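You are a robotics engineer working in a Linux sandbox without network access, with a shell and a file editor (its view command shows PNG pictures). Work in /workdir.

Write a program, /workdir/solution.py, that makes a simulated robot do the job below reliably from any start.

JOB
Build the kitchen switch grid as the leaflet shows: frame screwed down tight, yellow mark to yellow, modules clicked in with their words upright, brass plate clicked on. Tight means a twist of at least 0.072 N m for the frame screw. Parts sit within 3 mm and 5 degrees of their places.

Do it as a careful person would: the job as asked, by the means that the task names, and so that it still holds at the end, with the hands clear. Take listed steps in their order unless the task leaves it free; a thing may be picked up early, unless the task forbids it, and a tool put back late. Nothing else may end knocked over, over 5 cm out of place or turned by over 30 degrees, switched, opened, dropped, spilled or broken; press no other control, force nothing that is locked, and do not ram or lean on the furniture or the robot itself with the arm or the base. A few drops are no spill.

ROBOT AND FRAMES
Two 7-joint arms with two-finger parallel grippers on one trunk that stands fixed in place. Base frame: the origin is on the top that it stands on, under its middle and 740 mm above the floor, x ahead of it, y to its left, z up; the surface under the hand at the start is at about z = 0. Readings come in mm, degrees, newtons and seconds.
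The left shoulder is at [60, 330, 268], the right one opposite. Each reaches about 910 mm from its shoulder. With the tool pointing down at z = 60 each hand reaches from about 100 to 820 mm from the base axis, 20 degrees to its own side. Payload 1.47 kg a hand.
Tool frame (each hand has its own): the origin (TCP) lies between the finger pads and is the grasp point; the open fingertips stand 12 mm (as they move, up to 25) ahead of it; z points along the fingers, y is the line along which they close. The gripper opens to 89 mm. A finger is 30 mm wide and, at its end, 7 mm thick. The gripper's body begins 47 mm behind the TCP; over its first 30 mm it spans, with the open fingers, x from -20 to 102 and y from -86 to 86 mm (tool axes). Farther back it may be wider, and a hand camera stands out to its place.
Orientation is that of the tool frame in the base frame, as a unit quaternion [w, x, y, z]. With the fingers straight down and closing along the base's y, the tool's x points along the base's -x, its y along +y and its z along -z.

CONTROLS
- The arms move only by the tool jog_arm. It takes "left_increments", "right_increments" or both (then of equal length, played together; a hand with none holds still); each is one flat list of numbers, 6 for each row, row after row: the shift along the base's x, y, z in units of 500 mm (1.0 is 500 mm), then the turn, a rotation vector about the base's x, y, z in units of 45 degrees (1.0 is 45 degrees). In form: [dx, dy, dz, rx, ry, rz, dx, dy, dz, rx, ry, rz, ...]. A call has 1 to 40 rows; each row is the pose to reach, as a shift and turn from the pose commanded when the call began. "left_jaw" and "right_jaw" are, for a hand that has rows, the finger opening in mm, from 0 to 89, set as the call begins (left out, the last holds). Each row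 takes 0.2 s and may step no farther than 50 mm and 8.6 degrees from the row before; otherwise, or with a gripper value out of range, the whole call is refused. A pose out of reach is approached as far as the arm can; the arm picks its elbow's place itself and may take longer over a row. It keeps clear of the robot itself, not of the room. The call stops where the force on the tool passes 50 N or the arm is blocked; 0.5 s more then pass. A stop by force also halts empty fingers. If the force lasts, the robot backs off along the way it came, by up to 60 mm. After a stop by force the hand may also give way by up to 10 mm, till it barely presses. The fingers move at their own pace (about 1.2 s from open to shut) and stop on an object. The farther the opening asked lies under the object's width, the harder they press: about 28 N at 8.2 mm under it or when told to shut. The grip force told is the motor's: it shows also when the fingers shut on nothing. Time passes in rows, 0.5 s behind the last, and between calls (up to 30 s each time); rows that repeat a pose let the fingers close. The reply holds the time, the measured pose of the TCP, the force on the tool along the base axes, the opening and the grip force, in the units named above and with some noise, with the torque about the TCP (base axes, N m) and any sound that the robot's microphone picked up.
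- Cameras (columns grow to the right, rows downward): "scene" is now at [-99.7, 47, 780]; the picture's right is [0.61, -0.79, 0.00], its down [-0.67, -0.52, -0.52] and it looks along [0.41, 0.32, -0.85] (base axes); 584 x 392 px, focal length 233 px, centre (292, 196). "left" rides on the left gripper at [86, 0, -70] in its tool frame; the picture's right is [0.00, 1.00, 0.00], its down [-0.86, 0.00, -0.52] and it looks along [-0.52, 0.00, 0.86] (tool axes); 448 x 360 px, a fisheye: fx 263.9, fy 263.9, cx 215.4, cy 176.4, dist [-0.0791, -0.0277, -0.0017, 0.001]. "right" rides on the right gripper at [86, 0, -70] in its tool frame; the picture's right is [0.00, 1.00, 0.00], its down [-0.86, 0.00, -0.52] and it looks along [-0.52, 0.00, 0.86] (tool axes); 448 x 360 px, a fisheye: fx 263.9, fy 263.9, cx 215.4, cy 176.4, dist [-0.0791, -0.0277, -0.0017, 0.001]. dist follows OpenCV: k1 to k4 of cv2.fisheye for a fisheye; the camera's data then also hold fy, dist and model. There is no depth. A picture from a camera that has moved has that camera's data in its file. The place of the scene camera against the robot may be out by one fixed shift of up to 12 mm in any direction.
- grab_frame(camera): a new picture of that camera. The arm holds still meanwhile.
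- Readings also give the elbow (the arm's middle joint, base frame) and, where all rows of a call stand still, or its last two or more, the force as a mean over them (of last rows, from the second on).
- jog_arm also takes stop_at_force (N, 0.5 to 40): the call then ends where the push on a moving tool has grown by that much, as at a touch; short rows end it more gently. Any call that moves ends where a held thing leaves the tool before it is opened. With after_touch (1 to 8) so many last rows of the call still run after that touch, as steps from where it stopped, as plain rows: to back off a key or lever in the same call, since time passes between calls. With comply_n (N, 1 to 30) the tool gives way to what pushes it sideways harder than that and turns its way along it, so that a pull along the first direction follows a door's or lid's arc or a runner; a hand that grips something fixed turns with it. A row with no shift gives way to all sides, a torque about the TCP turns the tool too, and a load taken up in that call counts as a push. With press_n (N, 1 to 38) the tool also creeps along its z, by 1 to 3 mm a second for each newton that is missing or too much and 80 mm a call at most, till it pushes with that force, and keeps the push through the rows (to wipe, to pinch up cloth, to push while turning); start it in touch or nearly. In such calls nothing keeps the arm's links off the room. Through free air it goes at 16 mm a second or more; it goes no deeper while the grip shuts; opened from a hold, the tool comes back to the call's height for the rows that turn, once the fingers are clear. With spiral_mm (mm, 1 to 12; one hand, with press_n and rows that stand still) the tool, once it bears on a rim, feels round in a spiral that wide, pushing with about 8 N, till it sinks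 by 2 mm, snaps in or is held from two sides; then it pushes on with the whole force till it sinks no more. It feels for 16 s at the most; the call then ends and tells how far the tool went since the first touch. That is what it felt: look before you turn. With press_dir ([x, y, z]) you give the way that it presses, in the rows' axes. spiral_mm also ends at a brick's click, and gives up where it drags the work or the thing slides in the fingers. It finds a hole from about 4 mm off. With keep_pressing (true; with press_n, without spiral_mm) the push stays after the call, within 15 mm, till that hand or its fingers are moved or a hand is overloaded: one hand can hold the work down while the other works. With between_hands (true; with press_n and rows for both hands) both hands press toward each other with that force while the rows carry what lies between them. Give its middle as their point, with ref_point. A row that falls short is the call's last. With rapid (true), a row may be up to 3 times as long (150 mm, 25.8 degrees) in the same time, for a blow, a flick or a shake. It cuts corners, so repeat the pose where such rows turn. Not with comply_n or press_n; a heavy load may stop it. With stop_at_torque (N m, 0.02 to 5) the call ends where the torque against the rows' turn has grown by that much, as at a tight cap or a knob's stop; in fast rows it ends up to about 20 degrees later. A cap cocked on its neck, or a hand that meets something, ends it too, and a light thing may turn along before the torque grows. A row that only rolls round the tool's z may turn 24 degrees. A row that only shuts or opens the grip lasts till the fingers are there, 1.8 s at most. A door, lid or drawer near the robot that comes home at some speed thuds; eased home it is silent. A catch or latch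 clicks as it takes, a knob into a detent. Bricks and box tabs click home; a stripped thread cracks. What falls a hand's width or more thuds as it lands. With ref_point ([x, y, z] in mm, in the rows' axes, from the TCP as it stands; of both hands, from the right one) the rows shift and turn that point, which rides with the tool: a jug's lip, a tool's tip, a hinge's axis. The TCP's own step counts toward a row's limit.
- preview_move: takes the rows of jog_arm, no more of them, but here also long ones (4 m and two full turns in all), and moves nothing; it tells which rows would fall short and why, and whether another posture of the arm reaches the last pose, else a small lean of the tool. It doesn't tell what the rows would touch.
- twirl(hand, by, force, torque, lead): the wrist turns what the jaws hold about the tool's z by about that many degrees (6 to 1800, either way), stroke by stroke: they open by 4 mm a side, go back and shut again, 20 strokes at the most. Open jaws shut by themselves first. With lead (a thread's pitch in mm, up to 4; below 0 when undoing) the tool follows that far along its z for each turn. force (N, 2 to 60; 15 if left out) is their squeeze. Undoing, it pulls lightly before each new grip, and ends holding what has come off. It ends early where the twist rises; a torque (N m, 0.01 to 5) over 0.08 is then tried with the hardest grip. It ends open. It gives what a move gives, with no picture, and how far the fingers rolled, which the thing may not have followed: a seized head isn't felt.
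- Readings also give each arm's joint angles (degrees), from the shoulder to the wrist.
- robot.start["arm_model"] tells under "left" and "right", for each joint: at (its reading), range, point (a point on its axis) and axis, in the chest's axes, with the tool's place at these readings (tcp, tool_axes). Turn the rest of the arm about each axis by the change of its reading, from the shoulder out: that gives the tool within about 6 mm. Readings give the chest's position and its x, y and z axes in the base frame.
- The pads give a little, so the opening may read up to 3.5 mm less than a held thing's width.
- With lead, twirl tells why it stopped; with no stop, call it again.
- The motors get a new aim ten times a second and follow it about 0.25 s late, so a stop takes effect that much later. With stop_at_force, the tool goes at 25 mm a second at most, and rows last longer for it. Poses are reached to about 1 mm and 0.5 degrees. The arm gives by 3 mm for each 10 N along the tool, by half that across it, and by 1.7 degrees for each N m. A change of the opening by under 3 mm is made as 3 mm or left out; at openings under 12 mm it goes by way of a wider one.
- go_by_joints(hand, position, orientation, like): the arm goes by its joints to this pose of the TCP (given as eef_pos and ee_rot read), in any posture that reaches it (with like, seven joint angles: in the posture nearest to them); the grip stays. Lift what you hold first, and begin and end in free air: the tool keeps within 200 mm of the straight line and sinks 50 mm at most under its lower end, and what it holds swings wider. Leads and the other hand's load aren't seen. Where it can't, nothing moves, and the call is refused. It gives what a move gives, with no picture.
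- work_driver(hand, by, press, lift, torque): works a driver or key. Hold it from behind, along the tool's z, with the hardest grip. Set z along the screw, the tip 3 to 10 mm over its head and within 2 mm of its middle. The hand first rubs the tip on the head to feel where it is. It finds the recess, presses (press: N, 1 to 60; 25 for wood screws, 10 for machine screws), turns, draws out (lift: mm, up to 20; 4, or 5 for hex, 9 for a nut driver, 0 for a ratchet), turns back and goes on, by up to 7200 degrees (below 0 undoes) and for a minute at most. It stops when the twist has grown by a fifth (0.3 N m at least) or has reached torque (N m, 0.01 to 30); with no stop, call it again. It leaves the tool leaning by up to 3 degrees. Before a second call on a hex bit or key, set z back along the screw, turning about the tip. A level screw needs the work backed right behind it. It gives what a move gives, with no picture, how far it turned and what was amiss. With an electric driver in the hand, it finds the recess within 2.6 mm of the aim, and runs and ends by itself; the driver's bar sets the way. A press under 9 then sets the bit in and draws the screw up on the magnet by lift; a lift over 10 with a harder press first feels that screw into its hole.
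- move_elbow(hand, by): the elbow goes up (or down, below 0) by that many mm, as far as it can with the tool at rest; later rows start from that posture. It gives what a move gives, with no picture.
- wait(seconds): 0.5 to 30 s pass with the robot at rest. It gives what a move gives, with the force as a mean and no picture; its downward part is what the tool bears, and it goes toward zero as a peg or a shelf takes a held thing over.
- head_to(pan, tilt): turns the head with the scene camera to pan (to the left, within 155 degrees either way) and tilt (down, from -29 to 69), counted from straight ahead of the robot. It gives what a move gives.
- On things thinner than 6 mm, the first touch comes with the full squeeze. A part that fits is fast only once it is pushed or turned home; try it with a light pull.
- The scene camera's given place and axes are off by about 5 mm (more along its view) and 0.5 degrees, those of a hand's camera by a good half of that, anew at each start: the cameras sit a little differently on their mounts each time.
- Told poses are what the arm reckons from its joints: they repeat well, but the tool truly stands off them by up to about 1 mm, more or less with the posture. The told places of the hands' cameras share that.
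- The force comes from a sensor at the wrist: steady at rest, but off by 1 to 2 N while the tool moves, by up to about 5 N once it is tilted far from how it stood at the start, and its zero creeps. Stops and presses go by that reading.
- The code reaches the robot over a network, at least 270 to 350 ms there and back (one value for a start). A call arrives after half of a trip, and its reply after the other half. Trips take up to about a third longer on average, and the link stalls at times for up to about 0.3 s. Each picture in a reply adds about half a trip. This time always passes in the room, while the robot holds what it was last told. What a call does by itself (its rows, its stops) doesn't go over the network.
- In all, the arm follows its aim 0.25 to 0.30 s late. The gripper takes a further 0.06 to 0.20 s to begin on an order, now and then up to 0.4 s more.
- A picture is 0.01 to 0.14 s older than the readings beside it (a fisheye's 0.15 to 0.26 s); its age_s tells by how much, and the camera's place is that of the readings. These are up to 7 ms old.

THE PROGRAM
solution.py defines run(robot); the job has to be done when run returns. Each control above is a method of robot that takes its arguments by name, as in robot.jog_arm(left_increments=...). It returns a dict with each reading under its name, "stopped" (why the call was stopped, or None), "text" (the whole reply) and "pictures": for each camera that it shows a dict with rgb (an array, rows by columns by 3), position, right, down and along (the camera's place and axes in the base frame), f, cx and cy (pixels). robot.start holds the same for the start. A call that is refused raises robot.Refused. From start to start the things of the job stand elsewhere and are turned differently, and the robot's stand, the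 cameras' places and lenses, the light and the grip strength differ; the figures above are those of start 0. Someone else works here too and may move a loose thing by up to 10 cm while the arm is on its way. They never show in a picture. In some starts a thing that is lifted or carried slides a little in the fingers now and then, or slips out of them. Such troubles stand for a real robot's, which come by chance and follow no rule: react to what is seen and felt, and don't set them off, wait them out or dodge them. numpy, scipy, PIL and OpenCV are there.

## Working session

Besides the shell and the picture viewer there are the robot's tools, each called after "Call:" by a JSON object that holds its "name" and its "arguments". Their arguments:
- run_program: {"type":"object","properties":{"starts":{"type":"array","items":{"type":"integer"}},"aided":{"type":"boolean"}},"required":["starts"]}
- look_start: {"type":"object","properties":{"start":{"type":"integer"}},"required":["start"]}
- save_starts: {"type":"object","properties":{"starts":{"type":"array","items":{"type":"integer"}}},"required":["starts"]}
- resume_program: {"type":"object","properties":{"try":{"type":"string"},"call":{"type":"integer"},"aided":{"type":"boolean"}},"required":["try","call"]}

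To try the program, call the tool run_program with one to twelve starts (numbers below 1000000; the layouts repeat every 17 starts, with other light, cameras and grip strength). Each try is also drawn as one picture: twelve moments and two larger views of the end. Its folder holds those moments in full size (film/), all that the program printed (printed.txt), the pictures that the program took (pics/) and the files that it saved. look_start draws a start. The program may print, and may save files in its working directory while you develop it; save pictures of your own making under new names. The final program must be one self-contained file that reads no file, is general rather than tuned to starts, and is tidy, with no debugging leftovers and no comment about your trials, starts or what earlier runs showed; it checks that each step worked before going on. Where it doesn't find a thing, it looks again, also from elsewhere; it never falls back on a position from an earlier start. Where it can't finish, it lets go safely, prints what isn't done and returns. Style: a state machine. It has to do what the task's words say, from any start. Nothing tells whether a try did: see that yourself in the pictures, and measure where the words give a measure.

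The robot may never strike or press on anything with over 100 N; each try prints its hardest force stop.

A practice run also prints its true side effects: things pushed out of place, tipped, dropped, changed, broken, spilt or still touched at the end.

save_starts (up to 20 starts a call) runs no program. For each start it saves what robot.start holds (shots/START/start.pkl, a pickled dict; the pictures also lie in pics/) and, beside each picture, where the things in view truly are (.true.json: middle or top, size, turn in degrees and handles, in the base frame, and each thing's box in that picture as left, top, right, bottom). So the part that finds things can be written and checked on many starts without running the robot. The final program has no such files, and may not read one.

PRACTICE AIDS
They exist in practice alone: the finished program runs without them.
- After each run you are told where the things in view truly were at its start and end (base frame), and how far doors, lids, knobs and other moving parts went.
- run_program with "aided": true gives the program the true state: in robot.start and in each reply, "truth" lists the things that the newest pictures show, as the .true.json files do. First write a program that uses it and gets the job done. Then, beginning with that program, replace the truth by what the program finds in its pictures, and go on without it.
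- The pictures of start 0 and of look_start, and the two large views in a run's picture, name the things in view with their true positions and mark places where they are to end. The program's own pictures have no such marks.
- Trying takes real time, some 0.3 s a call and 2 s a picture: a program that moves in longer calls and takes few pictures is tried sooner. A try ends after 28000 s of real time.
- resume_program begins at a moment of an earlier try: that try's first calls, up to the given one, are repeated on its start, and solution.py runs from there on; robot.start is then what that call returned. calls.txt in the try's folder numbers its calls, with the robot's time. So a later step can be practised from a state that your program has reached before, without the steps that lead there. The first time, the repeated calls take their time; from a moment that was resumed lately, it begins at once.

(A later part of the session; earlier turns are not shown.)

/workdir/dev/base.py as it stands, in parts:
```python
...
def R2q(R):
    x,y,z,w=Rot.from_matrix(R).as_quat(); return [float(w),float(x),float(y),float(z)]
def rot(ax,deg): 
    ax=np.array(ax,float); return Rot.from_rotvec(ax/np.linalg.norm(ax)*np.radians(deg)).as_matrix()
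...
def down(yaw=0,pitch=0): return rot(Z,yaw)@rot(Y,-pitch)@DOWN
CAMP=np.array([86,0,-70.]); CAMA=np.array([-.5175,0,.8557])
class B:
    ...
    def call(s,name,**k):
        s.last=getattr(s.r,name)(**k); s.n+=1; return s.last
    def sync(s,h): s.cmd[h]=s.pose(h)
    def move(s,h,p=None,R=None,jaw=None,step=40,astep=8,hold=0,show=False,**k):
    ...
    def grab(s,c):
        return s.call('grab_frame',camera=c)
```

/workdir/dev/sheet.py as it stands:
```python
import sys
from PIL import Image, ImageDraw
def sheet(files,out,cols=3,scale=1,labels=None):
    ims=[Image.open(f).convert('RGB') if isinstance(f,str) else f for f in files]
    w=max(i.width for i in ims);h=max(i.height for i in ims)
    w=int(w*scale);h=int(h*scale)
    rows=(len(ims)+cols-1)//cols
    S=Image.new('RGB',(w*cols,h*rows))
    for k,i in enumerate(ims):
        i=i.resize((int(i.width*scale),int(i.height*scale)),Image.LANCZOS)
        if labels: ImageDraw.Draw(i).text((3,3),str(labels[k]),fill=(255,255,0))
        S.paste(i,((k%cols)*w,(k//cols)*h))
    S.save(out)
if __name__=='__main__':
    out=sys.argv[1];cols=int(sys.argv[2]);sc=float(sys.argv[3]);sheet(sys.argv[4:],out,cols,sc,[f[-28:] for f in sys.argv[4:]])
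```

Call:
{"name": "run_program", "arguments": {"starts": [1], "aided": true}}

```text
start 1: the program ran to its end; ended at 53 s after 37 calls; force stops 0; side effects: none; picture: runs/003_start1/film.png
truly, at the start (base frame, mm): grid frame middle [241.0, 287.0, 28.0], turned -120.0 degrees; frame screw middle [501.0, 34.0, 3.0], turned -77.0 degrees; frame screw middle [517.0, -137.0, 3.0], turned 74.0 degrees; oven switch middle [350.0, -153.0, 13.0], turned 166.0 degrees; hob switch middle [193.0, -143.0, 13.0], turned 61.0 degrees; fridge switch middle [274.0, -203.0, 13.0], turned 59.0 degrees; neon indicator middle [124.0, -232.0, 13.0], turned -4.0 degrees; fuse module middle [146.0, 70.0, 12.0], turned 107.0 degrees; fuse module middle [163.0, 138.0, 12.0], turned -167.0 degrees; brass cover plate middle [505.0, 286.0, 27.0], turned -80.0 degrees; batten rest middle [505.0, 286.0, 11.0], turned -80.0 degrees; screw block middle [415.0, -165.0, 10.0], turned -90.0 degrees; batten rest middle [241.0, 287.0, 11.0], turned -120.0 degrees; leaflet middle [655.0, -104.0, 133.0], turned -91.0 degrees; cross screwdriver middle [266.0, -390.0, 15.0], turned 17.0 degrees
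truly, at the end (base frame, mm): grid frame middle [241.0, 287.0, 28.0], turned -120.0 degrees; frame screw middle [501.0, 34.0, 3.0], turned -77.0 degrees; frame screw middle [517.0, -137.0, 3.0], turned 74.0 degrees; oven switch middle [350.0, -153.0, 13.0], turned 166.0 degrees; hob switch middle [193.0, -143.0, 13.0], turned 61.0 degrees; fridge switch middle [274.0, -203.0, 13.0], turned 59.0 degrees; neon indicator middle [124.0, -232.0, 13.0], turned -4.0 degrees; fuse module middle [146.0, 70.0, 12.0], turned 107.0 degrees; fuse module middle [163.0, 138.0, 12.0], turned -167.0 degrees; brass cover plate middle [505.0, 286.0, 27.0], turned -80.0 degrees; batten rest middle [505.0, 286.0, 11.0], turned -80.0 degrees; batten rest middle [241.0, 287.0, 11.0], turned -120.0 degrees; cross screwdriver middle [266.0, -390.0, 15.0], turned 17.0 degrees; screw block middle [415.0, -165.0, 10.0], turned -90.0 degrees; leaflet middle [655.0, -104.0, 133.0], turned -91.0 degrees; masking tape middle [690.0, 630.0, 13.0], turned -90.0 degrees
3 -54.5 268.5] ang 0.12 F [0.4, 0.5, -0.2] w 88.8 None [] [51.6, 16.5, -25.6, 99.5, -6.4, 43.5, -147.8]
7 move right [ 629.7 -150.   268.7] -> [ 630.1 -149.7  268.7] ang 0.23 F [-0.1, 0.0, 0.0] w 88.8 None [] [45.4, 8.3, -27.1, 109.9, -6.5, 39.2, -156.3]
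9 move right [ 629.7 -245.   268.7] -> [ 629.5 -243.6  268.6] ang 0.23 F [0.2, 0.3, 0.1] w 88.8 None [] [38.6, 3.2, -29.4, 115.9, -3.5, 36.7, -168.2]
11 move right [ 574.1 -245.   166.2] -> [ 573.9 -244.4  166.1] ang 0.39 F [-0.1, 0.4, 0.2] w 88.8 None [] [37.4, 5.4, -27.5, 127.1, -0.3, 33.0, -169.2]
13 move right [ 574.1 -150.   166.2] -> [ 574.8 -151.   166.1] ang 0.24 F [-0.1, 0.1, -0.3] w 88.8 None [] [47.1, 10.6, -27.3, 120.7, -0.5, 35.9, -159.0]
15 move right [574.1 -55.  166.2] -> [574.6 -55.  165.7] ang 0.26 F [0.1, -0.2, -0.2] w 88.8 None [] [51.0, 17.9, -22.5, 110.5, -1.0, 39.9, -149.2]
17 move right [574.1  40.  166.2] -> [574.5  39.4 166. ] ang 0.26 F [-0.3, 0.0, 0.0] w 88.8 None [] [55.9, 28.0, -21.1, 95.8, 0.8, 46.1, -142.6]
19 move right [355.4  10.  208.7] -> [356.3   9.3 209. ] ang 0.31 F [-0.1, -0.3, 0.0] w 88.8 None [] [53.8, 12.4, -14.4, 104.5, 18.4, 83.8, -146.2]
21 move right [307.2  10.  168.3] -> [307.4   9.  167.9] ang 0.26 F [-0.2, -0.2, 0.0] w 88.8 None [] [61.7, -5.1, -7.7, 133.1, -0.9, 52.1, -125.2]
23 move right [ 353.2 -153.    79.9] -> [ 354.  -152.3   79.8] ang 0.0 F [-0.2, -0.1, -0.1] w 88.8 None [] [50.1, -8.7, -19.5, 153.8, -5.2, 34.5, -145.0]
25 move right [ 350.8 -149.9   79.9] -> [ 350.9 -149.5   80.1] ang 0.25 F [0.3, 0.2, -0.1] w 88.8 None [] [114.4, -62.4, -81.7, 147.8, -67.9, 71.1, -175.2]
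27 move right [ 418.2 -165.    79.9] -> [ 418.4 -165.3   80.2] ang 0.11 F [-0.3, 0.4, -0.2] w 88.8 None [] [116.9, -50.9, -89.2, 138.5, -61.2, 62.4, -111.5]
29 move right [ 360. -300.  300.] -> [ 359.3 -299.6  300.5] ang 0.23 F [-0.1, 0.0, 0.1] w 88.8 None [] [82.6, -64.0, -45.0, 132.5, -40.2, 99.9, -129.2]
30 move left [265.7 287.  148.9] -> [265.9 286.9 148.1] ang 0.21 F [-0.1, 0.0, 0.0] w 88.8 None [] [38.6, -27.5, -29.6, 152.5, -7.1, 76.7, -162.2]
32 move left [190.  287.  119.1] -> [224.  286.7 132.3] ang 20.0 F [0.2, -0.1, 0.0] w 88.8 None [] [28.8, -70.5, -16.5, 178.3, -16.5, 72.3, -151.7]
34 move left [529.7 286.  148.9] -> [529.1 286.4 149.9] ang 0.29 F [-0.2, -0.3, 0.1] w 88.8 None [] [-0.6, 25.3, 5.8, 95.0, 0.0, 84.9, -174.8]
36 move left [454.  286.  119.1] -> [453.7 286.7 120. ] ang 0.3 F [0.2, -0.3, 0.4] w 88.8 None [] [-0.6, -13.4, 7.8, 158.8, -1.6, 14.8, -171.3]
```

```bash
cd /workdir; ls runs/003_start1 runs/003_start1/pics; head -c 5000 runs/003_start1/printed.txt; head -5 runs/003_start1/calls.txt | cut -c1-300
cat > dev/flip.py <<'E'
import sys
sys.path.insert(0,'/workdir/dev')
from sheet import sheet
from PIL import Image
out=sys.argv[1];cols=int(sys.argv[2]);sc=float(sys.argv[3])
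sheet([Image.open(f).convert('RGB').rotate(180) for f in sys.argv[4:]],out,cols,sc,[f[-24:] for f in sys.argv[4:]])
E
F=$(ls runs/003_start1/pics/*right.png | sed -n 2,9p); python3 dev/flip.py dev/a.png 4 1.1 $F
```

```text
runs/003_start1:
calls.txt
film
film.png
pics
printed.txt
solution.py

runs/003_start1/pics:
000_left.json
000_left.png
000_right.json
000_right.png
000_scene.json
000_scene.png
002_scene.json
002_scene.png
004_right.json
004_right.png
007_right.json
007_right.png
009_right.json
009_right.png
011_right.json
011_right.png
014_right.json
014_right.png
016_right.json
016_right.png
018_right.json
018_right.png
021_right.json
021_right.png
023_right.json
023_right.png
026_right.json
026_right.png
028_right.json
028_right.png
031_right.json
031_right.png
033_right.json
033_right.png
037_left.json
037_left.png
039_left.json
039_left.png
042_left.json
042_left.png
044_left.json
044_left.png
[{"name": "grid frame", "centre": [241.0, 287.0, 28.0], "size": [146.0, 146.0, 12.0], "yaw": -120.0, "tilt": 0, "foot_top_z": [22.0, 34.0]}, {"name": "frame screw", "centre": [501.0, 34.0, 3.0], "size": [9.0, 9.0, 24.0], "yaw": -77.0, "tilt": 83, "foot_top_z": [-4.0, 10.0]}, {"name": "frame screw", "centre": [517.0, -137.0, 3.0], "size": [9.0, 9.0, 24.0], "yaw": 74.0, "tilt": 83, "foot_top_z": [-4.0, 10.0]}, {"name": "oven switch", "centre": [350.0, -153.0, 13.0], "size": [26.0, 42.0, 38.0], "yaw": 166.0, "tilt": 83, "foot_top_z": [-3.0, 28.0]}, {"name": "hob switch", "centre": [193.0, -143.0, 13.0], "size": [26.0, 42.0, 38.0], "yaw": 61.0, "tilt": 83, "foot_top_z": [-3.0, 28.0]}, {"name": "fridge switch", "centre": [274.0, -203.0, 13.0], "size": [26.0, 42.0, 38.0], "yaw": 59.0, "tilt": 83, "foot_top_z": [-3.0, 28.0]}, {"name": "neon indicator", "centre": [124.0, -232.0,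 13.0], "size": [26.0, 42.0, 38.0], "yaw": -4.0, "tilt": 83, "foot_top_z": [-3.0, 28.0]}, {"name": "fuse module", "centre": [146.0, 70.0, 12.0], "size": [26.0, 42.0, 36.0], "yaw": 107.0, "tilt": 83, "foot_top_z": [-3.0, 28.0]}, {"name": "fuse module", "centre": [163.0, 138.0, 12.0], "size": [26.0, 42.0, 36.0], "yaw": -167.0, "tilt": 83, "foot_top_z": [-3.0, 28.0]}, {"name": "brass cover plate", "centre": [505.0, 286.0, 27.0], "size": [146.0, 146.0, 9.0], "yaw": -80.0, "tilt": 0, "foot_top_z": [22.0, 31.0]}, {"name": "batten rest", "centre": [505.0, 286.0, 11.0], "size": [114.0, 110.0, 22.0], "yaw": -80.0, "tilt": 0, "foot_top_z": [0.0, 22.0]}, {"name": "screw block", "centre": [415.0, -165.0, 10.0], "size": [80.0, 44.0, 20.0], "yaw": -90.0, "tilt": 0, "foot_top_z": [0.0, 20.0]}, {"name": "batten rest", "centre": [241.0, 287.0, 11.0], "size": [114.0, 110.0, 22.0], "yaw": -120.0, "tilt": 0, "foot_top_z": [0.0, 22.0]}, {"name": "leaflet", "centre": [655.0, -104.0, 133.0], "size": [420.0, 193.0, 265.0], "yaw": -91.0, "tilt": 0, "foot_top_z": [0.0, 265.0]}, {"name": "cross screwdriver", "centre": [266.0, -390.0, 15.0], "size": [204.0, 34.0, 31.0], "yaw": 17.0, "tilt": 0, "foot_top_z": [0.0, 31.0], "handles": [[212.0, -406.0, 15.0]]}]
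1 move left [300. 350. 330.] -> [300.9 349.2 330.2] ang 0.0 F [-0.3, -0.2, 0.0] w 88.8 None [] [30.9, -51.8, -20.9, 137.2, -16.4, 92.7, -163.2]
t: 2.7
left_eef_pos: [300.9, 349.2, 330.2]
left_ee_rot: [-0.001, 0.001, 1.0, 0.001]
left_force: [-0.3, -0.2, 0.0]
left_ft_torque: [0.03, -0.05, -0.01]
left_grip_width: 88.8
left_gripper_force: 0.0
left_joint angles: [30.9, -51.8, -20.9, 137.2, -16.4, 92.7, -163.2]
left_elbow: [-102.1, 448.9, 487.8]
right_eef_pos: [361.3, -151.3, 350.5]
right_ee_rot: [-0.003, 0.0, 1.0, 0.0]
right_force: [0.0, 0.0, -0.1]
right_ft_torque: [0.0, 0.0, 0.0]
right_grip_width: 88.8
right_gripper_force: 0.0
right_joint angles: [58.6, -26.6, -21.4, 120.2, -9.2, 85.2, -139.9]
right_elbow: [31.1, -415.2, 552.1]
left joints allow a turn about the tool's z of: [90.0, -360.0]
chest position: [-0.0, -0.1, 268.0]
chest axes: [[1.0, 0.0, 0.0], [0.0, 1.0, 0.0], [0.0, 0.0, 1.0]]
head pan, tilt: [10.5, 62.4]
taken dict_keys(['stopped', 'text', 'taken', 'truth', 'pictures'])
[{'name': 'grid frame', 'centre': [241.0, 287.0, 28.0], 'size': [146.0, 146.0, 12.0], 'yaw': -120.0, 'tilt': 0, 'foot_top_z': [22.0, 34.0]}, {'name': 'frame screw', 'centre': [501.0, 34.0, 3.0], 'size': [9.0, 9.0, 24.0], 'yaw': -77.0, 'tilt': 83, 'foot_top_z': [-4.0, 10.0]}, {'name': 'frame screw', 'centre': [517.0, -137.0, 3.0], 'size': [9.0, 9.0, 24.0], 'yaw': 74.0, 'tilt': 83, 'foot_top_z': [-4.0, 10.0]}, {'name': 'oven switch', 'centre': [350.0, -153.0, 13.0], 'size': [26.0, 42.0, 38.0], 'yaw': 166.0, 'tilt': 83, 'foot_top_z': [-3.0, 28.0]}, {'name': 'hob switch', 'centre': [193.0, -143.0, 13.0], 'size': [26.0, 42.0, 38.0], 'yaw': 61.0, 'tilt': 83, 'foot_top_z': [-3.0, 28.0]}, {'name': 'fridge switch', 'centre': [274.0, -203.0, 13.0], 'size': [26.0, 42.0, 38.0], 'yaw': 59.0, 'tilt': 83, 'foot_top_z':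 [-3.0, 28.0]}, {'name': 'neon indicator', 'centre': [124.0, -232.0, 13.0], 'size': [26.0, 42.0, 38.0], 'yaw': -4.0, 'tilt': 83, 'foot_top_z': [-3.0, 28.0]}, {'name': 'fuse module', 'centre': [146.0, 70.0, 12.0], 'size': [26.0, 42.0, 36.0], 'yaw': 107.0, 'tilt': 83, 'foot_top_z': [-3.0, 28.0]}, {'name': 'fuse module', 'centre': [163.0, 138.0, 12.0], 'size': [26.0, 42.0, 36.0], 'yaw': -167.0, 'tilt': 83, 'foot_top_z': [-3.0, 28.0]}, {'name': 'brass cover plate', 'centre': [505.0, 286.0, 27.0], 'size': [146.0, 146.0, 9.0], 'yaw': -80.0, 'tilt': 0, 'foot_top_z': [22.0, 31.0]}, {'name': 'batten rest', 'centre': [241.0, 287.0, 11.0], 'size': [114.0, 110.0, 22.0], 'yaw': -120.0, 'tilt': 0, 'foot_top_z': [0.0, 22.0]}, {'name': 'screw block', 'centre': [415.0, -165.0, 10.0], 'size': [80.0, 44.0, 20.0], 'yaw': -90.0, 'tilt': 0, 'foot_top_z': [0.0, 20.0]}, {'name': 'batten rest', 'centre': [505.0, 286.0, 11.0], 'size': [114.0, 110.0, 22.0], 'yaw': -80.0, 'tilt': 0, 'foot_top_z': [0.0, 22.0]}, {'name': 'leaflet', 'centre': [655.0, -104.0, 133.0], 'size': 1 2.7 s jog_arm
2 3.1 s grab_frame
3 6.8 s jog_arm
4 7.3 s grab_frame
5 9.7 s jog_arm
```

View /workdir/dev/a.png

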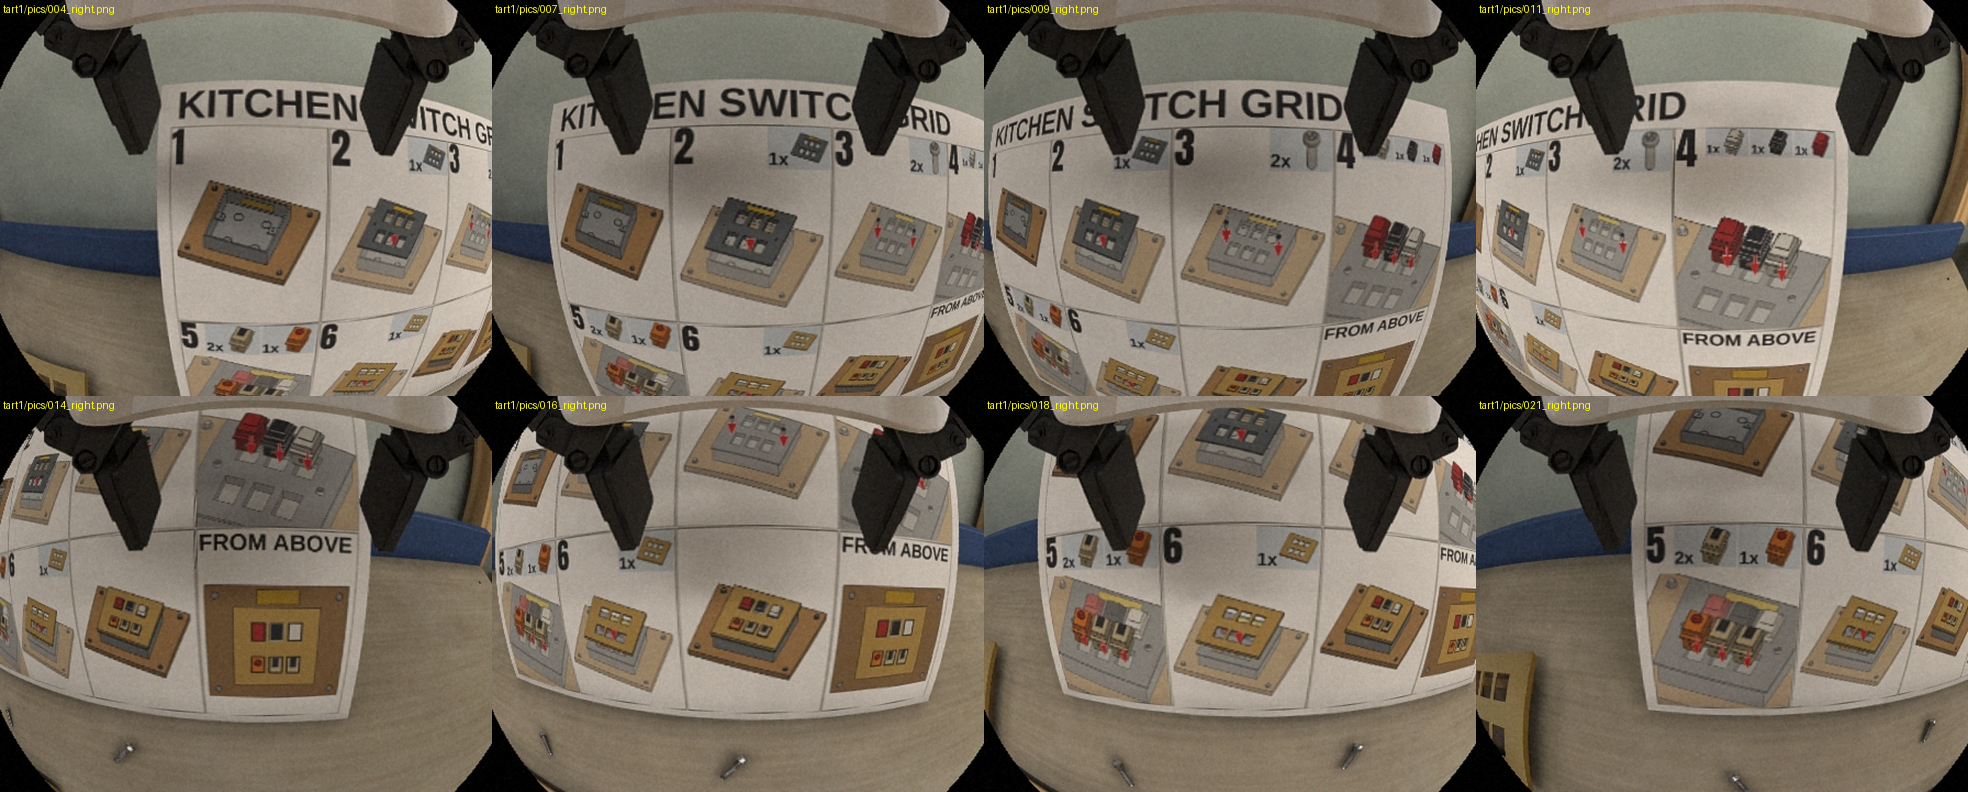

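```bash
cd /workdir; F=$(ls runs/003_start1/pics/{023,026,028,031,033}_right.png runs/003_start1/pics/{037,039,042,044}_left.png); python3 dev/flip.py dev/a.png 3 1.45 $F
```

```text
(no output)
```

View /workdir/dev/a.png

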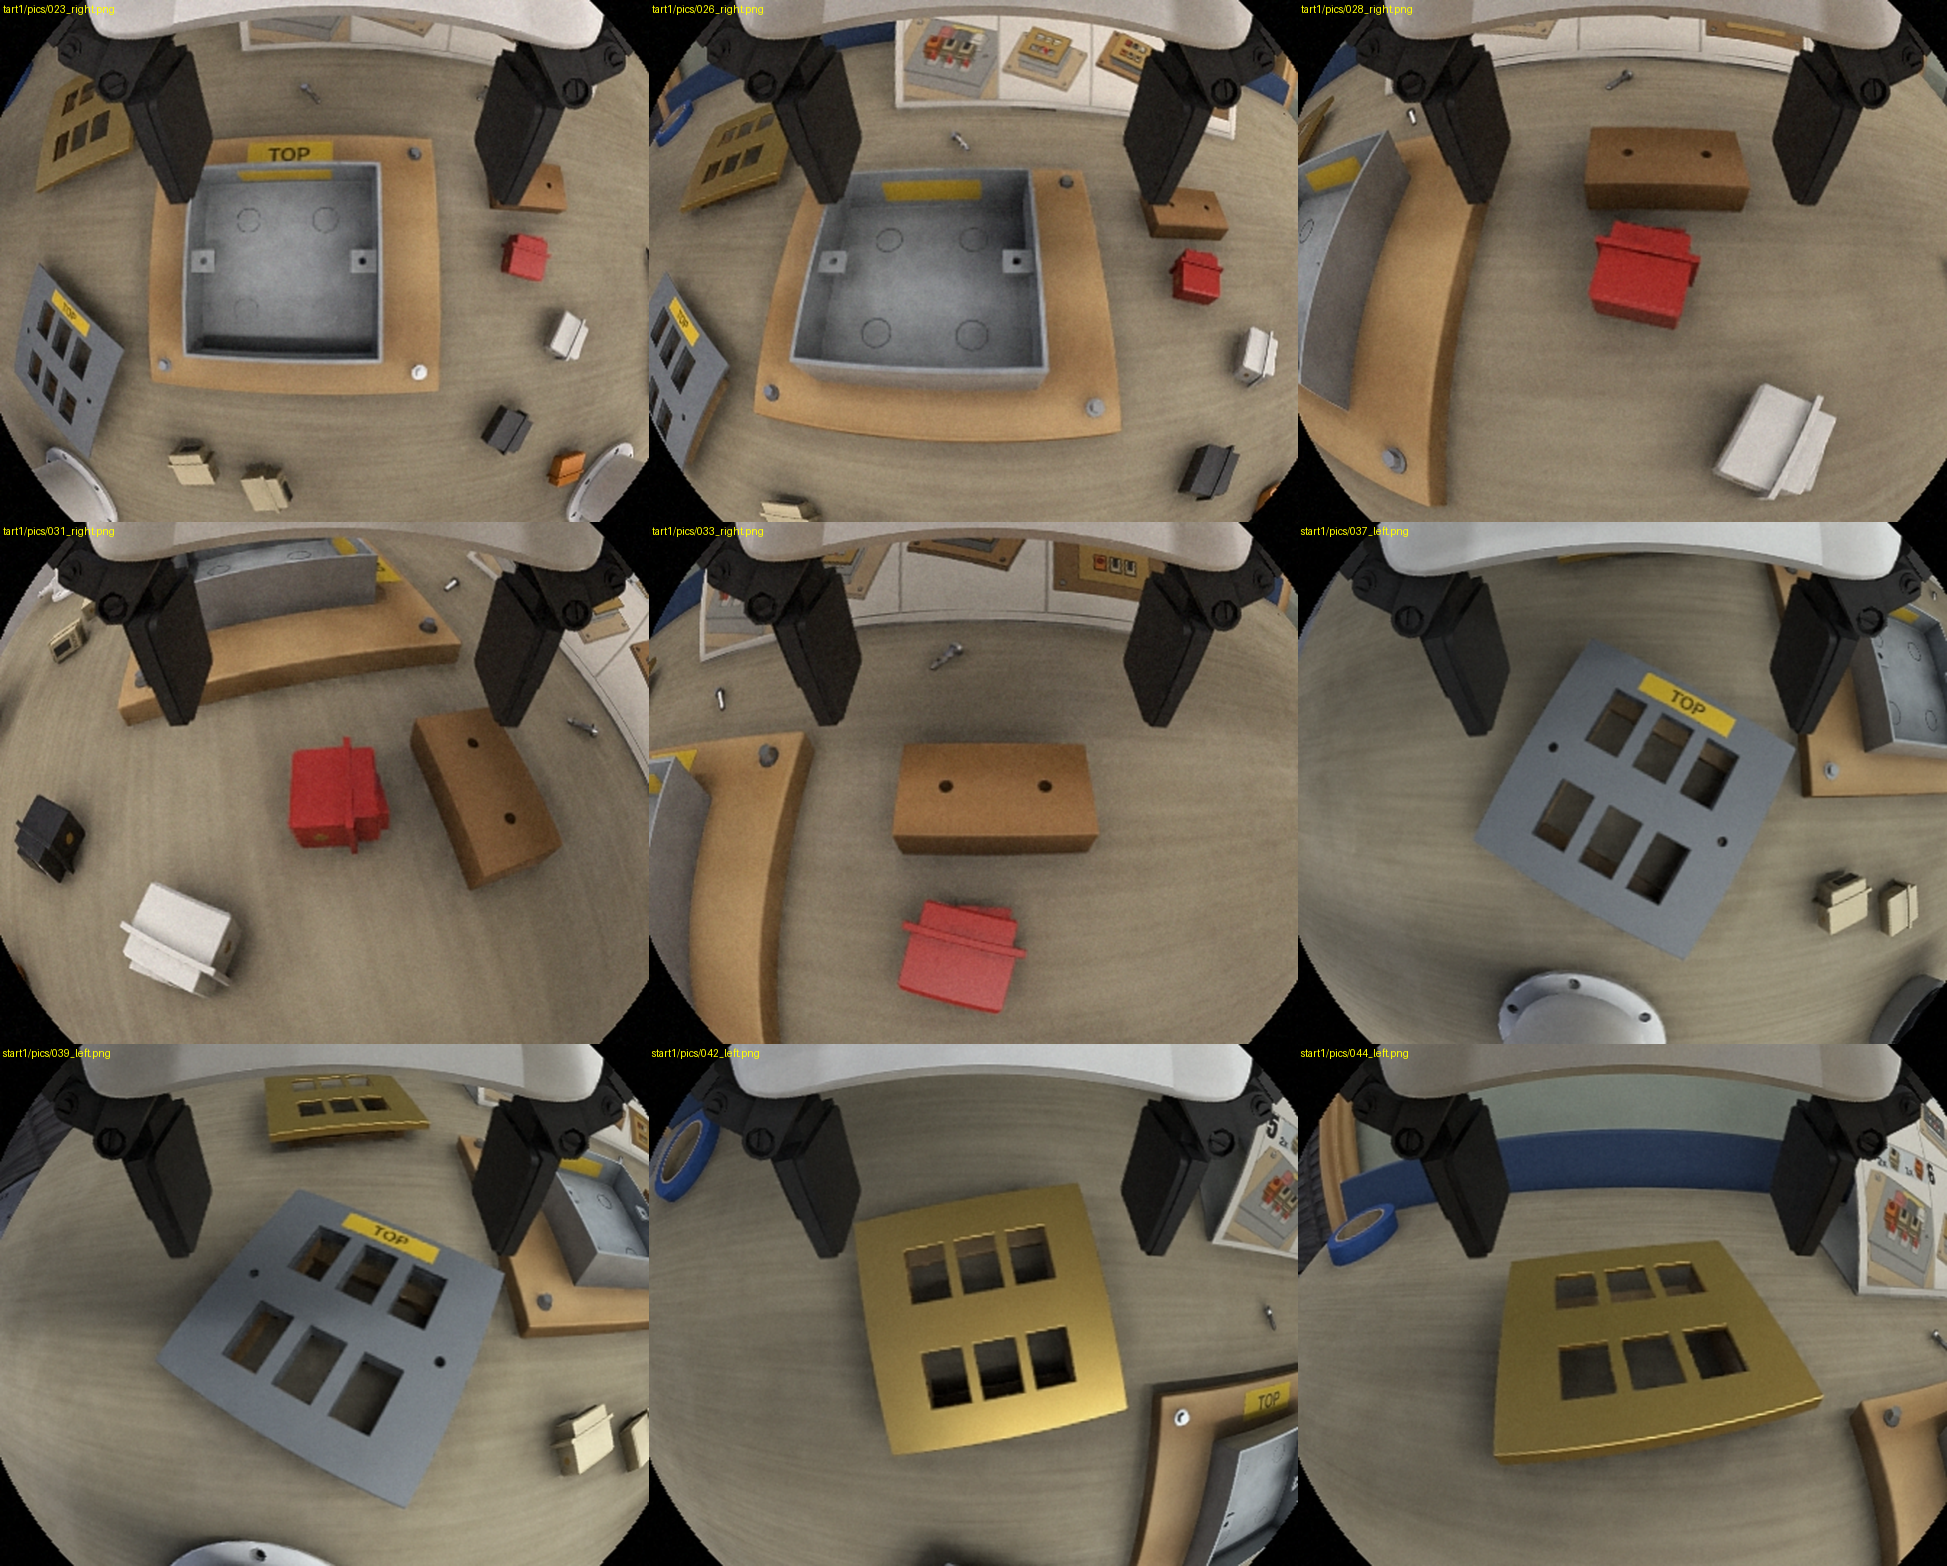

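View /workdir/runs/003_start1/film.png

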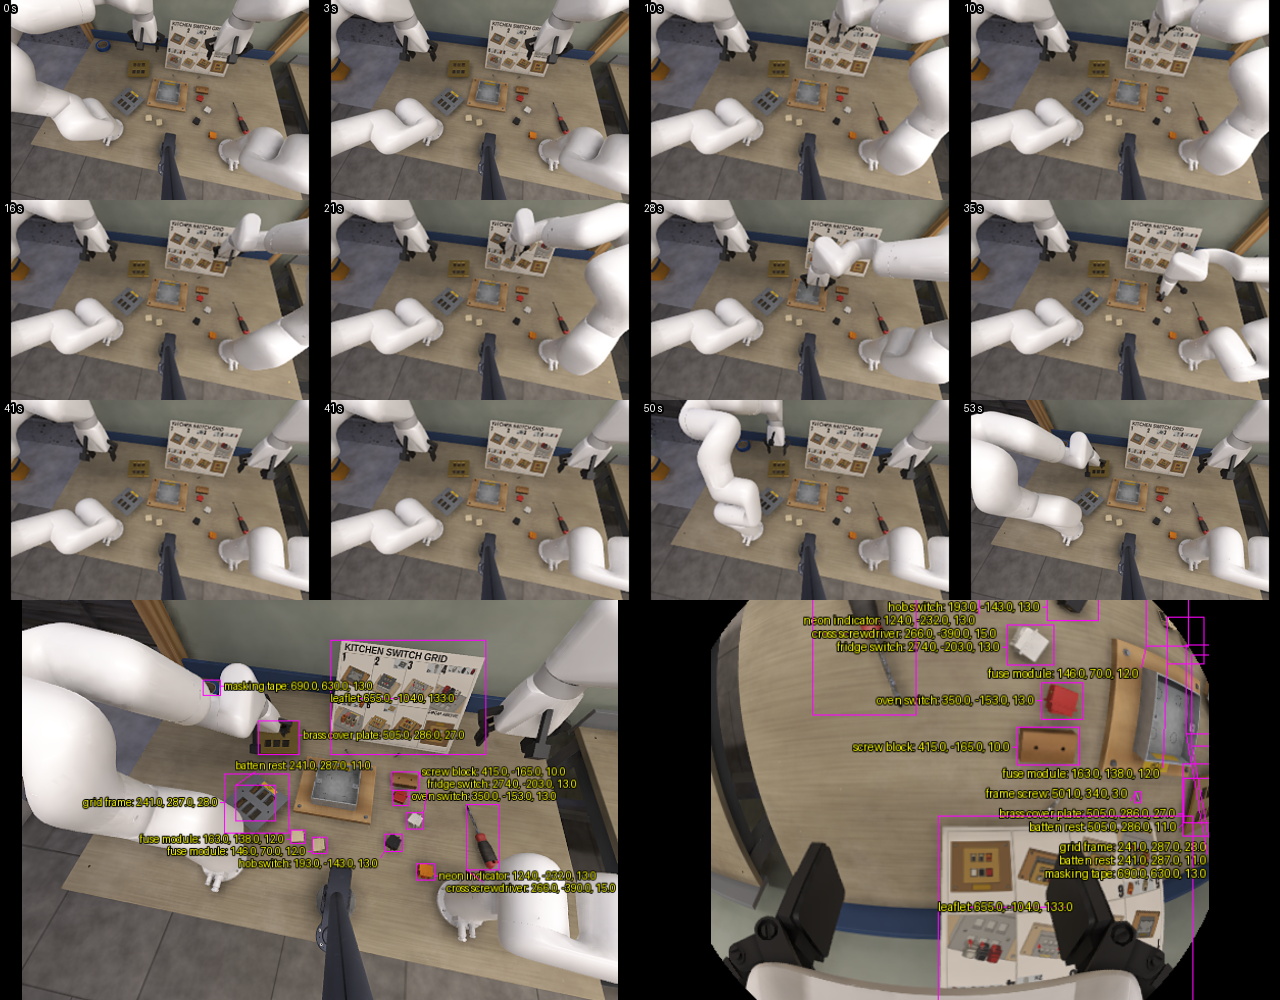

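```bash
cd /workdir; cat >> dev/base.py <<'E'
class Arm:
    def __init__(s,m,chest):
        s.at=np.array(m['at']);s.rng=np.array(m['range']);s.pt=np.array(m['point'])+chest
        s.ax=np.array(m['axis']);s.ax/=np.linalg.norm(s.ax,axis=1)[:,None]
        s.tcp=np.array(m['tcp'])+chest;s.R=Rot.from_matrix(np.array(m['tool_axes']).T).as_matrix()
    def fk(s,q):
        R=np.eye(3);t=np.zeros(3);P=[];A=[]
        for i in range(7):
            P.append(R@s.pt[i]+t);A.append(R@s.ax[i])
            Ri=cv2.Rodrigues(s.ax[i]*np.radians(q[i]-s.at[i]))[0]
            t=t+R@(s.pt[i]-Ri@s.pt[i]);R=R@Ri
        return R@s.tcp+t,R@s.R,np.array(P),np.array(A)
    def ik(s,p,R,q0,it=60):
        q=np.array(q0,float)
        for k in range(it):
            pp,RR,P,A=s.fk(q)
            e=np.r_[p-pp,200*cv2.Rodrigues(R@RR.T)[0].ravel()]
            J=np.vstack([np.cross(A,pp-P).T,200*A.T])
            Ji=J.T@np.linalg.inv(J@J.T+100*np.eye(6))
            g=-np.radians(q)*np.array([0,0,1,0,.3,0,0])*(.5 if k<it-15 else 0)
            dq=np.degrees(Ji@e+(np.eye(7)-Ji@J)@g)
            dq*=min(1,20/max(1e-9,np.abs(dq).max()))
            q+=dq
            for j in (0,2,4,6): q[j]=(q[j]+180)%360-180
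            q[[1,3,5]]=np.clip(q[[1,3,5]],s.rng[[1,3,5],0]+2,s.rng[[1,3,5],1]-2)
        return q,np.linalg.norm(e)
def arms(start): return {h:Arm(start['arm_model'][h],np.array(start['chest position'])) for h in('left','right')}
def goj(b,h,p,R,like=None):
    A=arms(b.r.start)[h]
    if like is None:
        az=np.degrees(np.arctan2(p[1]-A.pt[0][1],p[0]-A.pt[0][0]))*A.ax[0][2]
        like,e=A.ik(np.array(p,float),R,[az,0,0,110,0,70,0])
    try:
        r=b.call('go_by_joints',hand=h,position=[float(v) for v in p],orientation=R2q(R),like=[float(v) for v in like])
    except b.r.Refused as ex:
        print('REFUSED',h,p,np.round(like),ex); return None
    b.sync(h)
    print(b.n,'goj',h,np.round(p,1),r[h+'_eef_pos'],'like',np.round(like),'got',np.round(r[h+'_joint angles']),r['stopped'],r['t'])
    return r
def _call(s,name,**k):
    r=getattr(s.r,name)(**k); s.n+=1
    if 'left_eef_pos' in r: s.last=r
    return r
B.call=_call
def _grab(s,c,tag=None):
    r=s.call('grab_frame',camera=c); p=r['pictures'][c]
    import pickle
    d=dict(p); d['read']={k:v for k,v in s.last.items() if k not in('pictures','text','truth','arm_model')}; d['truth']=r.get('truth'); d['cam']=c
    name=f'{s.n:03d}_{tag or c}'
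    pickle.dump(d,open(name+'.pkl','wb'))
    return r
B.grab=_grab
def lookj(b,h,target,dist,yaw=0,pitch=0,tag=None):
    R=down(yaw,pitch); c=np.array(target)-R@CAMA*dist
    if goj(b,h,c-R@CAMP,R): return b.grab(h,tag)
E
cat > dev/e2.py <<'E'
def run(robot):
    b=B(robot)
    goj(b,'left',[330,330,300],down(-40))
    box=[335,10,40]
    for yaw in (0,-60,-120,180,120):
        lookj(b,'right',box,230,yaw,-10,'box')
    lookj(b,'right',[335,-20,50],170,-90,0,'box')
    for yaw in (-14,-60,-104,166,120):
        lookj(b,'right',[350,-153,13],140,yaw,0,'oven')
    lookj(b,'right',[501,34,3],140,0,0,'screw')
    lookj(b,'right',[501,34,3],140,-70,0,'screw')
    goj(b,'right',[330,-330,300],down(0))
    for yaw in (40,90,150,-150):
        lookj(b,'left',[241,287,34],200,yaw,-10,'frame')
    for yaw in (40,90,150,-100):
        lookj(b,'left',[505,286,31],200,yaw,-10,'plate')
    # fingers: left horizontal-ish, right looks at it
    Rl=rot(X,-45)@down(90);Rr=rot(X,45)@down(-90)
    print(Rl,Rr)
    goj(b,'left',np.array([300,0,250])-Rl[:,2]*25,Rl)
    goj(b,'right',np.array([300,0,250])-Rr[:,2]*130,Rr)
    for w in (89,34,0):
        b.move('left',jaw=w,hold=6); b.grab('right','fing'); b.grab('left','own')
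    b.grab('scene')
E
cat dev/base.py dev/e2.py > solution.py
```

```text
(no output)
```

Call:
{"name": "run_program", "arguments": {"starts": [1], "aided": true}}

```text
start 1: the program ran to its end; ended at 103 s after 55 calls; force stops 0; side effects: none; picture: runs/004_start1/film.png
truly, at the start (base frame, mm): grid frame middle [241.0, 287.0, 28.0], turned -120.0 degrees; frame screw middle [501.0, 34.0, 3.0], turned -77.0 degrees; frame screw middle [517.0, -137.0, 3.0], turned 74.0 degrees; oven switch middle [350.0, -153.0, 13.0], turned 166.0 degrees; hob switch middle [193.0, -143.0, 13.0], turned 61.0 degrees; fridge switch middle [274.0, -203.0, 13.0], turned 59.0 degrees; neon indicator middle [124.0, -232.0, 13.0], turned -4.0 degrees; fuse module middle [146.0, 70.0, 12.0], turned 107.0 degrees; fuse module middle [163.0, 138.0, 12.0], turned -167.0 degrees; brass cover plate middle [505.0, 286.0, 27.0], turned -80.0 degrees; batten rest middle [505.0, 286.0, 11.0], turned -80.0 degrees; screw block middle [415.0, -165.0, 10.0], turned -90.0 degrees; batten rest middle [241.0, 287.0, 11.0], turned -120.0 degrees; leaflet middle [655.0, -104.0, 133.0], turned -91.0 degrees; cross screwdriver middle [266.0, -390.0, 15.0], turned 17.0 degrees
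truly, at the end (base frame, mm): grid frame middle [241.0, 287.0, 28.0], turned -120.0 degrees; frame screw middle [501.0, 34.0, 3.0], turned -77.0 degrees; frame screw middle [517.0, -137.0, 3.0], turned 74.0 degrees; oven switch middle [350.0, -153.0, 13.0], turned 166.0 degrees; hob switch middle [193.0, -143.0, 13.0], turned 61.0 degrees; fridge switch middle [274.0, -203.0, 13.0], turned 59.0 degrees; neon indicator middle [124.0, -232.0, 13.0], turned -4.0 degrees; fuse module middle [146.0, 70.0, 12.0], turned 107.0 degrees; fuse module middle [163.0, 138.0, 12.0], turned -167.0 degrees; brass cover plate middle [505.0, 286.0, 27.0], turned -80.0 degrees; screw block middle [415.0, -165.0, 10.0], turned -90.0 degrees; batten rest middle [241.0, 287.0, 11.0], turned -120.0 degrees; leaflet middle [655.0, -104.0, 133.0], turned -91.0 degrees; batten rest middle [505.0, 286.0, 11.0], turned -80.0 degrees; cross screwdriver middle [266.0, -390.0, 15.0], turned 17.0 degrees
52.8] [505.5, 21.0, 52.9] like [ 38.  31.   0. 104.   0.  44. -72.] got [ 38.  31.   1. 105.  -0.  44. -72.] None 49.8
28 goj right [ 330 -330  300] [329.9, -329.9, 299.8] like [   0.  -42.   -0.  140.   -0.   81. -180.] got [  10.  -42.   -7.  140.   -5.   82. -174.] None 53.4
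29 goj left [241.3 287.2 136.6] [241.5, 287.5, 136.8] like [   6.  -52.   -2.  171.    6.   68. -137.] got [   7.  -52.   -2.  171.    6.   67. -137.] None 59.9
31 goj left [241.  287.3 136.6] [240.9, 287.2, 136.3] like [  4. -64.  -2. 177.   8.  67. -91.] got [  5. -64.  -3. 177.   7.  66. -90.] None 62.5
REFUSED left [240.71538854 287.16432051 136.64229925] [ 10. -82.  -1. 179.   3.  69. -21.] it found no way there; nothing moved
33 goj left [240.7 286.8 136.6] [240.8, 287.2, 136.0] like [ 21. -75.   2. 179.  -7.  67.  54.] got [ 27. -75.  -6. 181. -15.  68.  60.] None 67.3
35 goj left [505.3 286.2 133.6] [505.6, 286.7, 133.3] like [   2.    8.    0.  123.    8.   57. -142.] got [   4.    8.   -1.  122.    8.   57. -142.] None 72.9
37 goj left [505.  286.3 133.6] [505.1, 286.6, 133.9] like [  1.   3.   0. 130.  14.  47. -98.] got [  5.   3.  -3. 130.  14.  47. -98.] None 75.4
39 goj left [504.7 286.2 133.6] [504.5, 285.8, 133.4] like [  4.  -2.  -0. 139.   8.  34. -32.] got [  6.  -2.  -2. 139.   8.  34. -32.] None 78.2
41 goj left [504.9 285.7 133.6] [505.0, 285.4, 133.3] like [ 10.   3.  -0. 130. -14.  47.  99.] got [  9.   3.   0. 130. -14.  47.  99.] None 82.4
[[-2.22044605e-16 -1.00000000e+00  0.00000000e+00]
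 [-7.07106781e-01  1.57009246e-16 -7.07106781e-01]
 [ 7.07106781e-01 -1.57009246e-16 -7.07106781e-01]] [[-2.22044605e-16  1.00000000e+00  0.00000000e+00]
 [ 7.07106781e-01  1.57009246e-16  7.07106781e-01]
 [ 7.07106781e-01  1.57009246e-16 -7.07106781e-01]]
43 goj left [300.   17.7 267.7] [299.8, 18.1, 268.0] like [ 53. -36. -12. 155.  45.  37. -80.] got [ 53. -36. -12. 155.  45.  37. -80.] None 87.4
44 goj right [300.  -91.9 341.9] [300.2, -91.9, 342.2] like [ 36. -48. -11. 150.  36.  60. -77.] got [ 36. -48. -11. 150.  36.  60. -76.] None 90.5
45 move left [299.8  18.1 268. ] -> [299.9  18.  267.8] ang 0.2 F [0.1, 0.2, -0.2] w 88.8 None [] [53.1, -36.2, -12.0, 155.4, 45.2, 36.8, -80.3]
48 move left [299.8  18.1 268. ] -> [299.9  18.  267.8] ang 0.2 F [0.0, 0.1, -0.2] w 34.0 None [] [53.1, -36.2, -12.0, 155.4, 45.2, 36.8, -80.3]
51 move left [299.8  18.1 268. ] -> [299.9  18.  267.8] ang 0.2 F [0.0, 0.1, -0.2] w 0.0 None [] [53.1, -36.2, -12.0, 155.4, 45.2, 36.8, -80.3]
```

```bash
cd /workdir; ls runs/004_start1; head -c 2600 runs/004_start1/printed.txt
cat > dev/pk.py <<'E'
import pickle,glob,sys,numpy as np,cv2
sys.path.insert(0,'/workdir/dev')
from sheet import sheet
from PIL import Image
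def load(f): return pickle.load(open(f,'rb'))
def show(files,out='/workdir/dev/a.png',cols=3,sc=1.4,crop=None):
    ims=[]
    for f in files:
        d=load(f); im=Image.fromarray(d['rgb'])
        if 'dist' in d: im=im.rotate(180)
        if crop: im=im.crop(crop)
        ims.append(im)
    sheet(ims,out,cols,sc,[f.split('/')[-1] for f in files])
if __name__=='__main__':
    a=sys.argv[1:]; crop=None
    if a[2].startswith('c='): crop=tuple(map(int,a.pop(2)[2:].split(',')))
    show(a[2:],cols=int(a[0]),sc=float(a[1]),crop=crop)
E
python3 dev/pk.py 4 3 c=140,100,310,260 runs/004_start1/*oven.pkl runs/004_start1/*screw.pkl
```

```text
003_box.pkl
005_box.pkl
007_box.pkl
009_box.pkl
011_box.pkl
013_box.pkl
015_oven.pkl
017_oven.pkl
019_oven.pkl
021_oven.pkl
023_oven.pkl
025_screw.pkl
027_screw.pkl
030_frame.pkl
032_frame.pkl
034_frame.pkl
036_plate.pkl
038_plate.pkl
040_plate.pkl
042_plate.pkl
046_fing.pkl
047_own.pkl
049_fing.pkl
050_own.pkl
052_fing.pkl
053_own.pkl
054_scene.pkl
calls.txt
film
film.png
pics
printed.txt
solution.py
1 goj left [330 330 300] [330.2, 329.5, 299.9] like [ -0. -42.   0. 140.   0.  81. 140.] got [ -1. -42.   1. 140.   0.  81. 140.] None 6.7
2 goj right [324.5  10.  170.6] [324.3, 9.0, 171.1] like [  48.    1.    0.  124.    9.   61. -136.] got [  49.    1.   -0.  124.    8.   62. -136.] None 9.2
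4 goj right [329.7  19.1 170.6] [330.0, 17.8, 170.4] like [ 49.  -3.  -0. 132.  13.  49. -80.] got [ 47.  -4.   1. 132.  13.  49. -80.] None 11.8
6 goj right [340.3  19.1 170.6] [340.0, 19.1, 170.4] like [ 51.  -6.  -0. 137.   3.  40. -11.] got [ 43.  -6.   7. 137.   4.  39. -12.] None 15.6
8 goj right [345.5  10.  170.6] [345.3, 10.2, 170.7] like [ 53.  -5.   0. 134. -11.  45.  61.] got [ 46.  -5.   7. 134. -10.  45.  60.] None 18.6
10 goj right [340.3   0.9 170.6] [340.5, 0.6, 170.8] like [ 54.   0.  -0. 126. -11.  58. 120.] got [ 44.   0.  10. 126. -11.  58. 120.] None 21.4
12 goj right [335.  -18.  125.5] [334.8, -18.1, 125.1] like [ 49.  -2.  -0. 137.   0.  44. -41.] got [ 41.  -2.   8. 137.   0.  44. -41.] None 26.1
14 goj right [ 363.1 -156.3   62.8] [363.6, -156.1, 62.5] like [  30.   -4.   -0.  153.    0.   31. -136.] got [  33.   -4.   -4.  153.   -0.   31. -136.] None 29.5
16 goj right [ 356.8 -164.7   62.8] [356.5, -164.9, 63.0] like [ 29.  -6.  -0. 155.   0.  31. -91.] got [ 30.  -6.  -1. 155.   0.  31. -91.] None 32.1
18 goj right [ 346.7 -166.1   62.8] [346.7, -166.1, 62.9] like [ 30.  -8.  -0. 157.   0.  31. -46.] got [ 26.  -8.   4. 157.   1.  30. -47.] None 34.8
20 goj right [ 336.9 -149.7   62.8] [336.7, -149.5, 62.5] like [ 33.  -8.  -0. 157.   0.  31.  47.] got [ 31.  -8.   2. 157.   0.  31.  47.] None 38.2
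22 goj right [ 343.2 -141.3   62.8] [343.2, -140.7, 62.5] like [ 34.  -6.  -0. 155.   0.  31.  94.] got [ 27.  -6.   7. 155.   1.  31.  93.] None 40.7
24 goj right [514.6  34.   52.8] [514.4, 34.0, 52.7] like [  39.   34.    0.  100.    0.   46. -141.] got [  37.   34.    2.  100.   -2.   46. -140.] None 46.8
26 goj right [505.6  21.3  52.8] [505.5, 21.0, 52.9] like [ 38.  31.   0. 104.   0.  44. -72.] got [ 38.  31.   1. 105.  -0.  44. -72.] None 49.8
28 goj right [ 330 -330  300] [329.9, -329.9, 299.8] like [   0.  -42.   -0.  140.   -0.   81. -180.] got [  10.  -42.   -7.  140.   -5.   82. -174.] None 53.4
29 goj left [241.3 287.2 136.6] [241.5, 287.5, 136.8] like [   6.  -52.   -2.  171.    6.   68. -137.] got [   7.  -52.   -2.  171.    6.   67. -137.] None 59.9
31 goj left [241.  287.3 136.6] [240.9, 287.2, 136.3] like [  4. -64.  -2. 177.   8.  67. -91.] got [  5. -64.  -3. 177.   7.  66. -90.] None 62.5
REFUSED left [240.71538854 2
```

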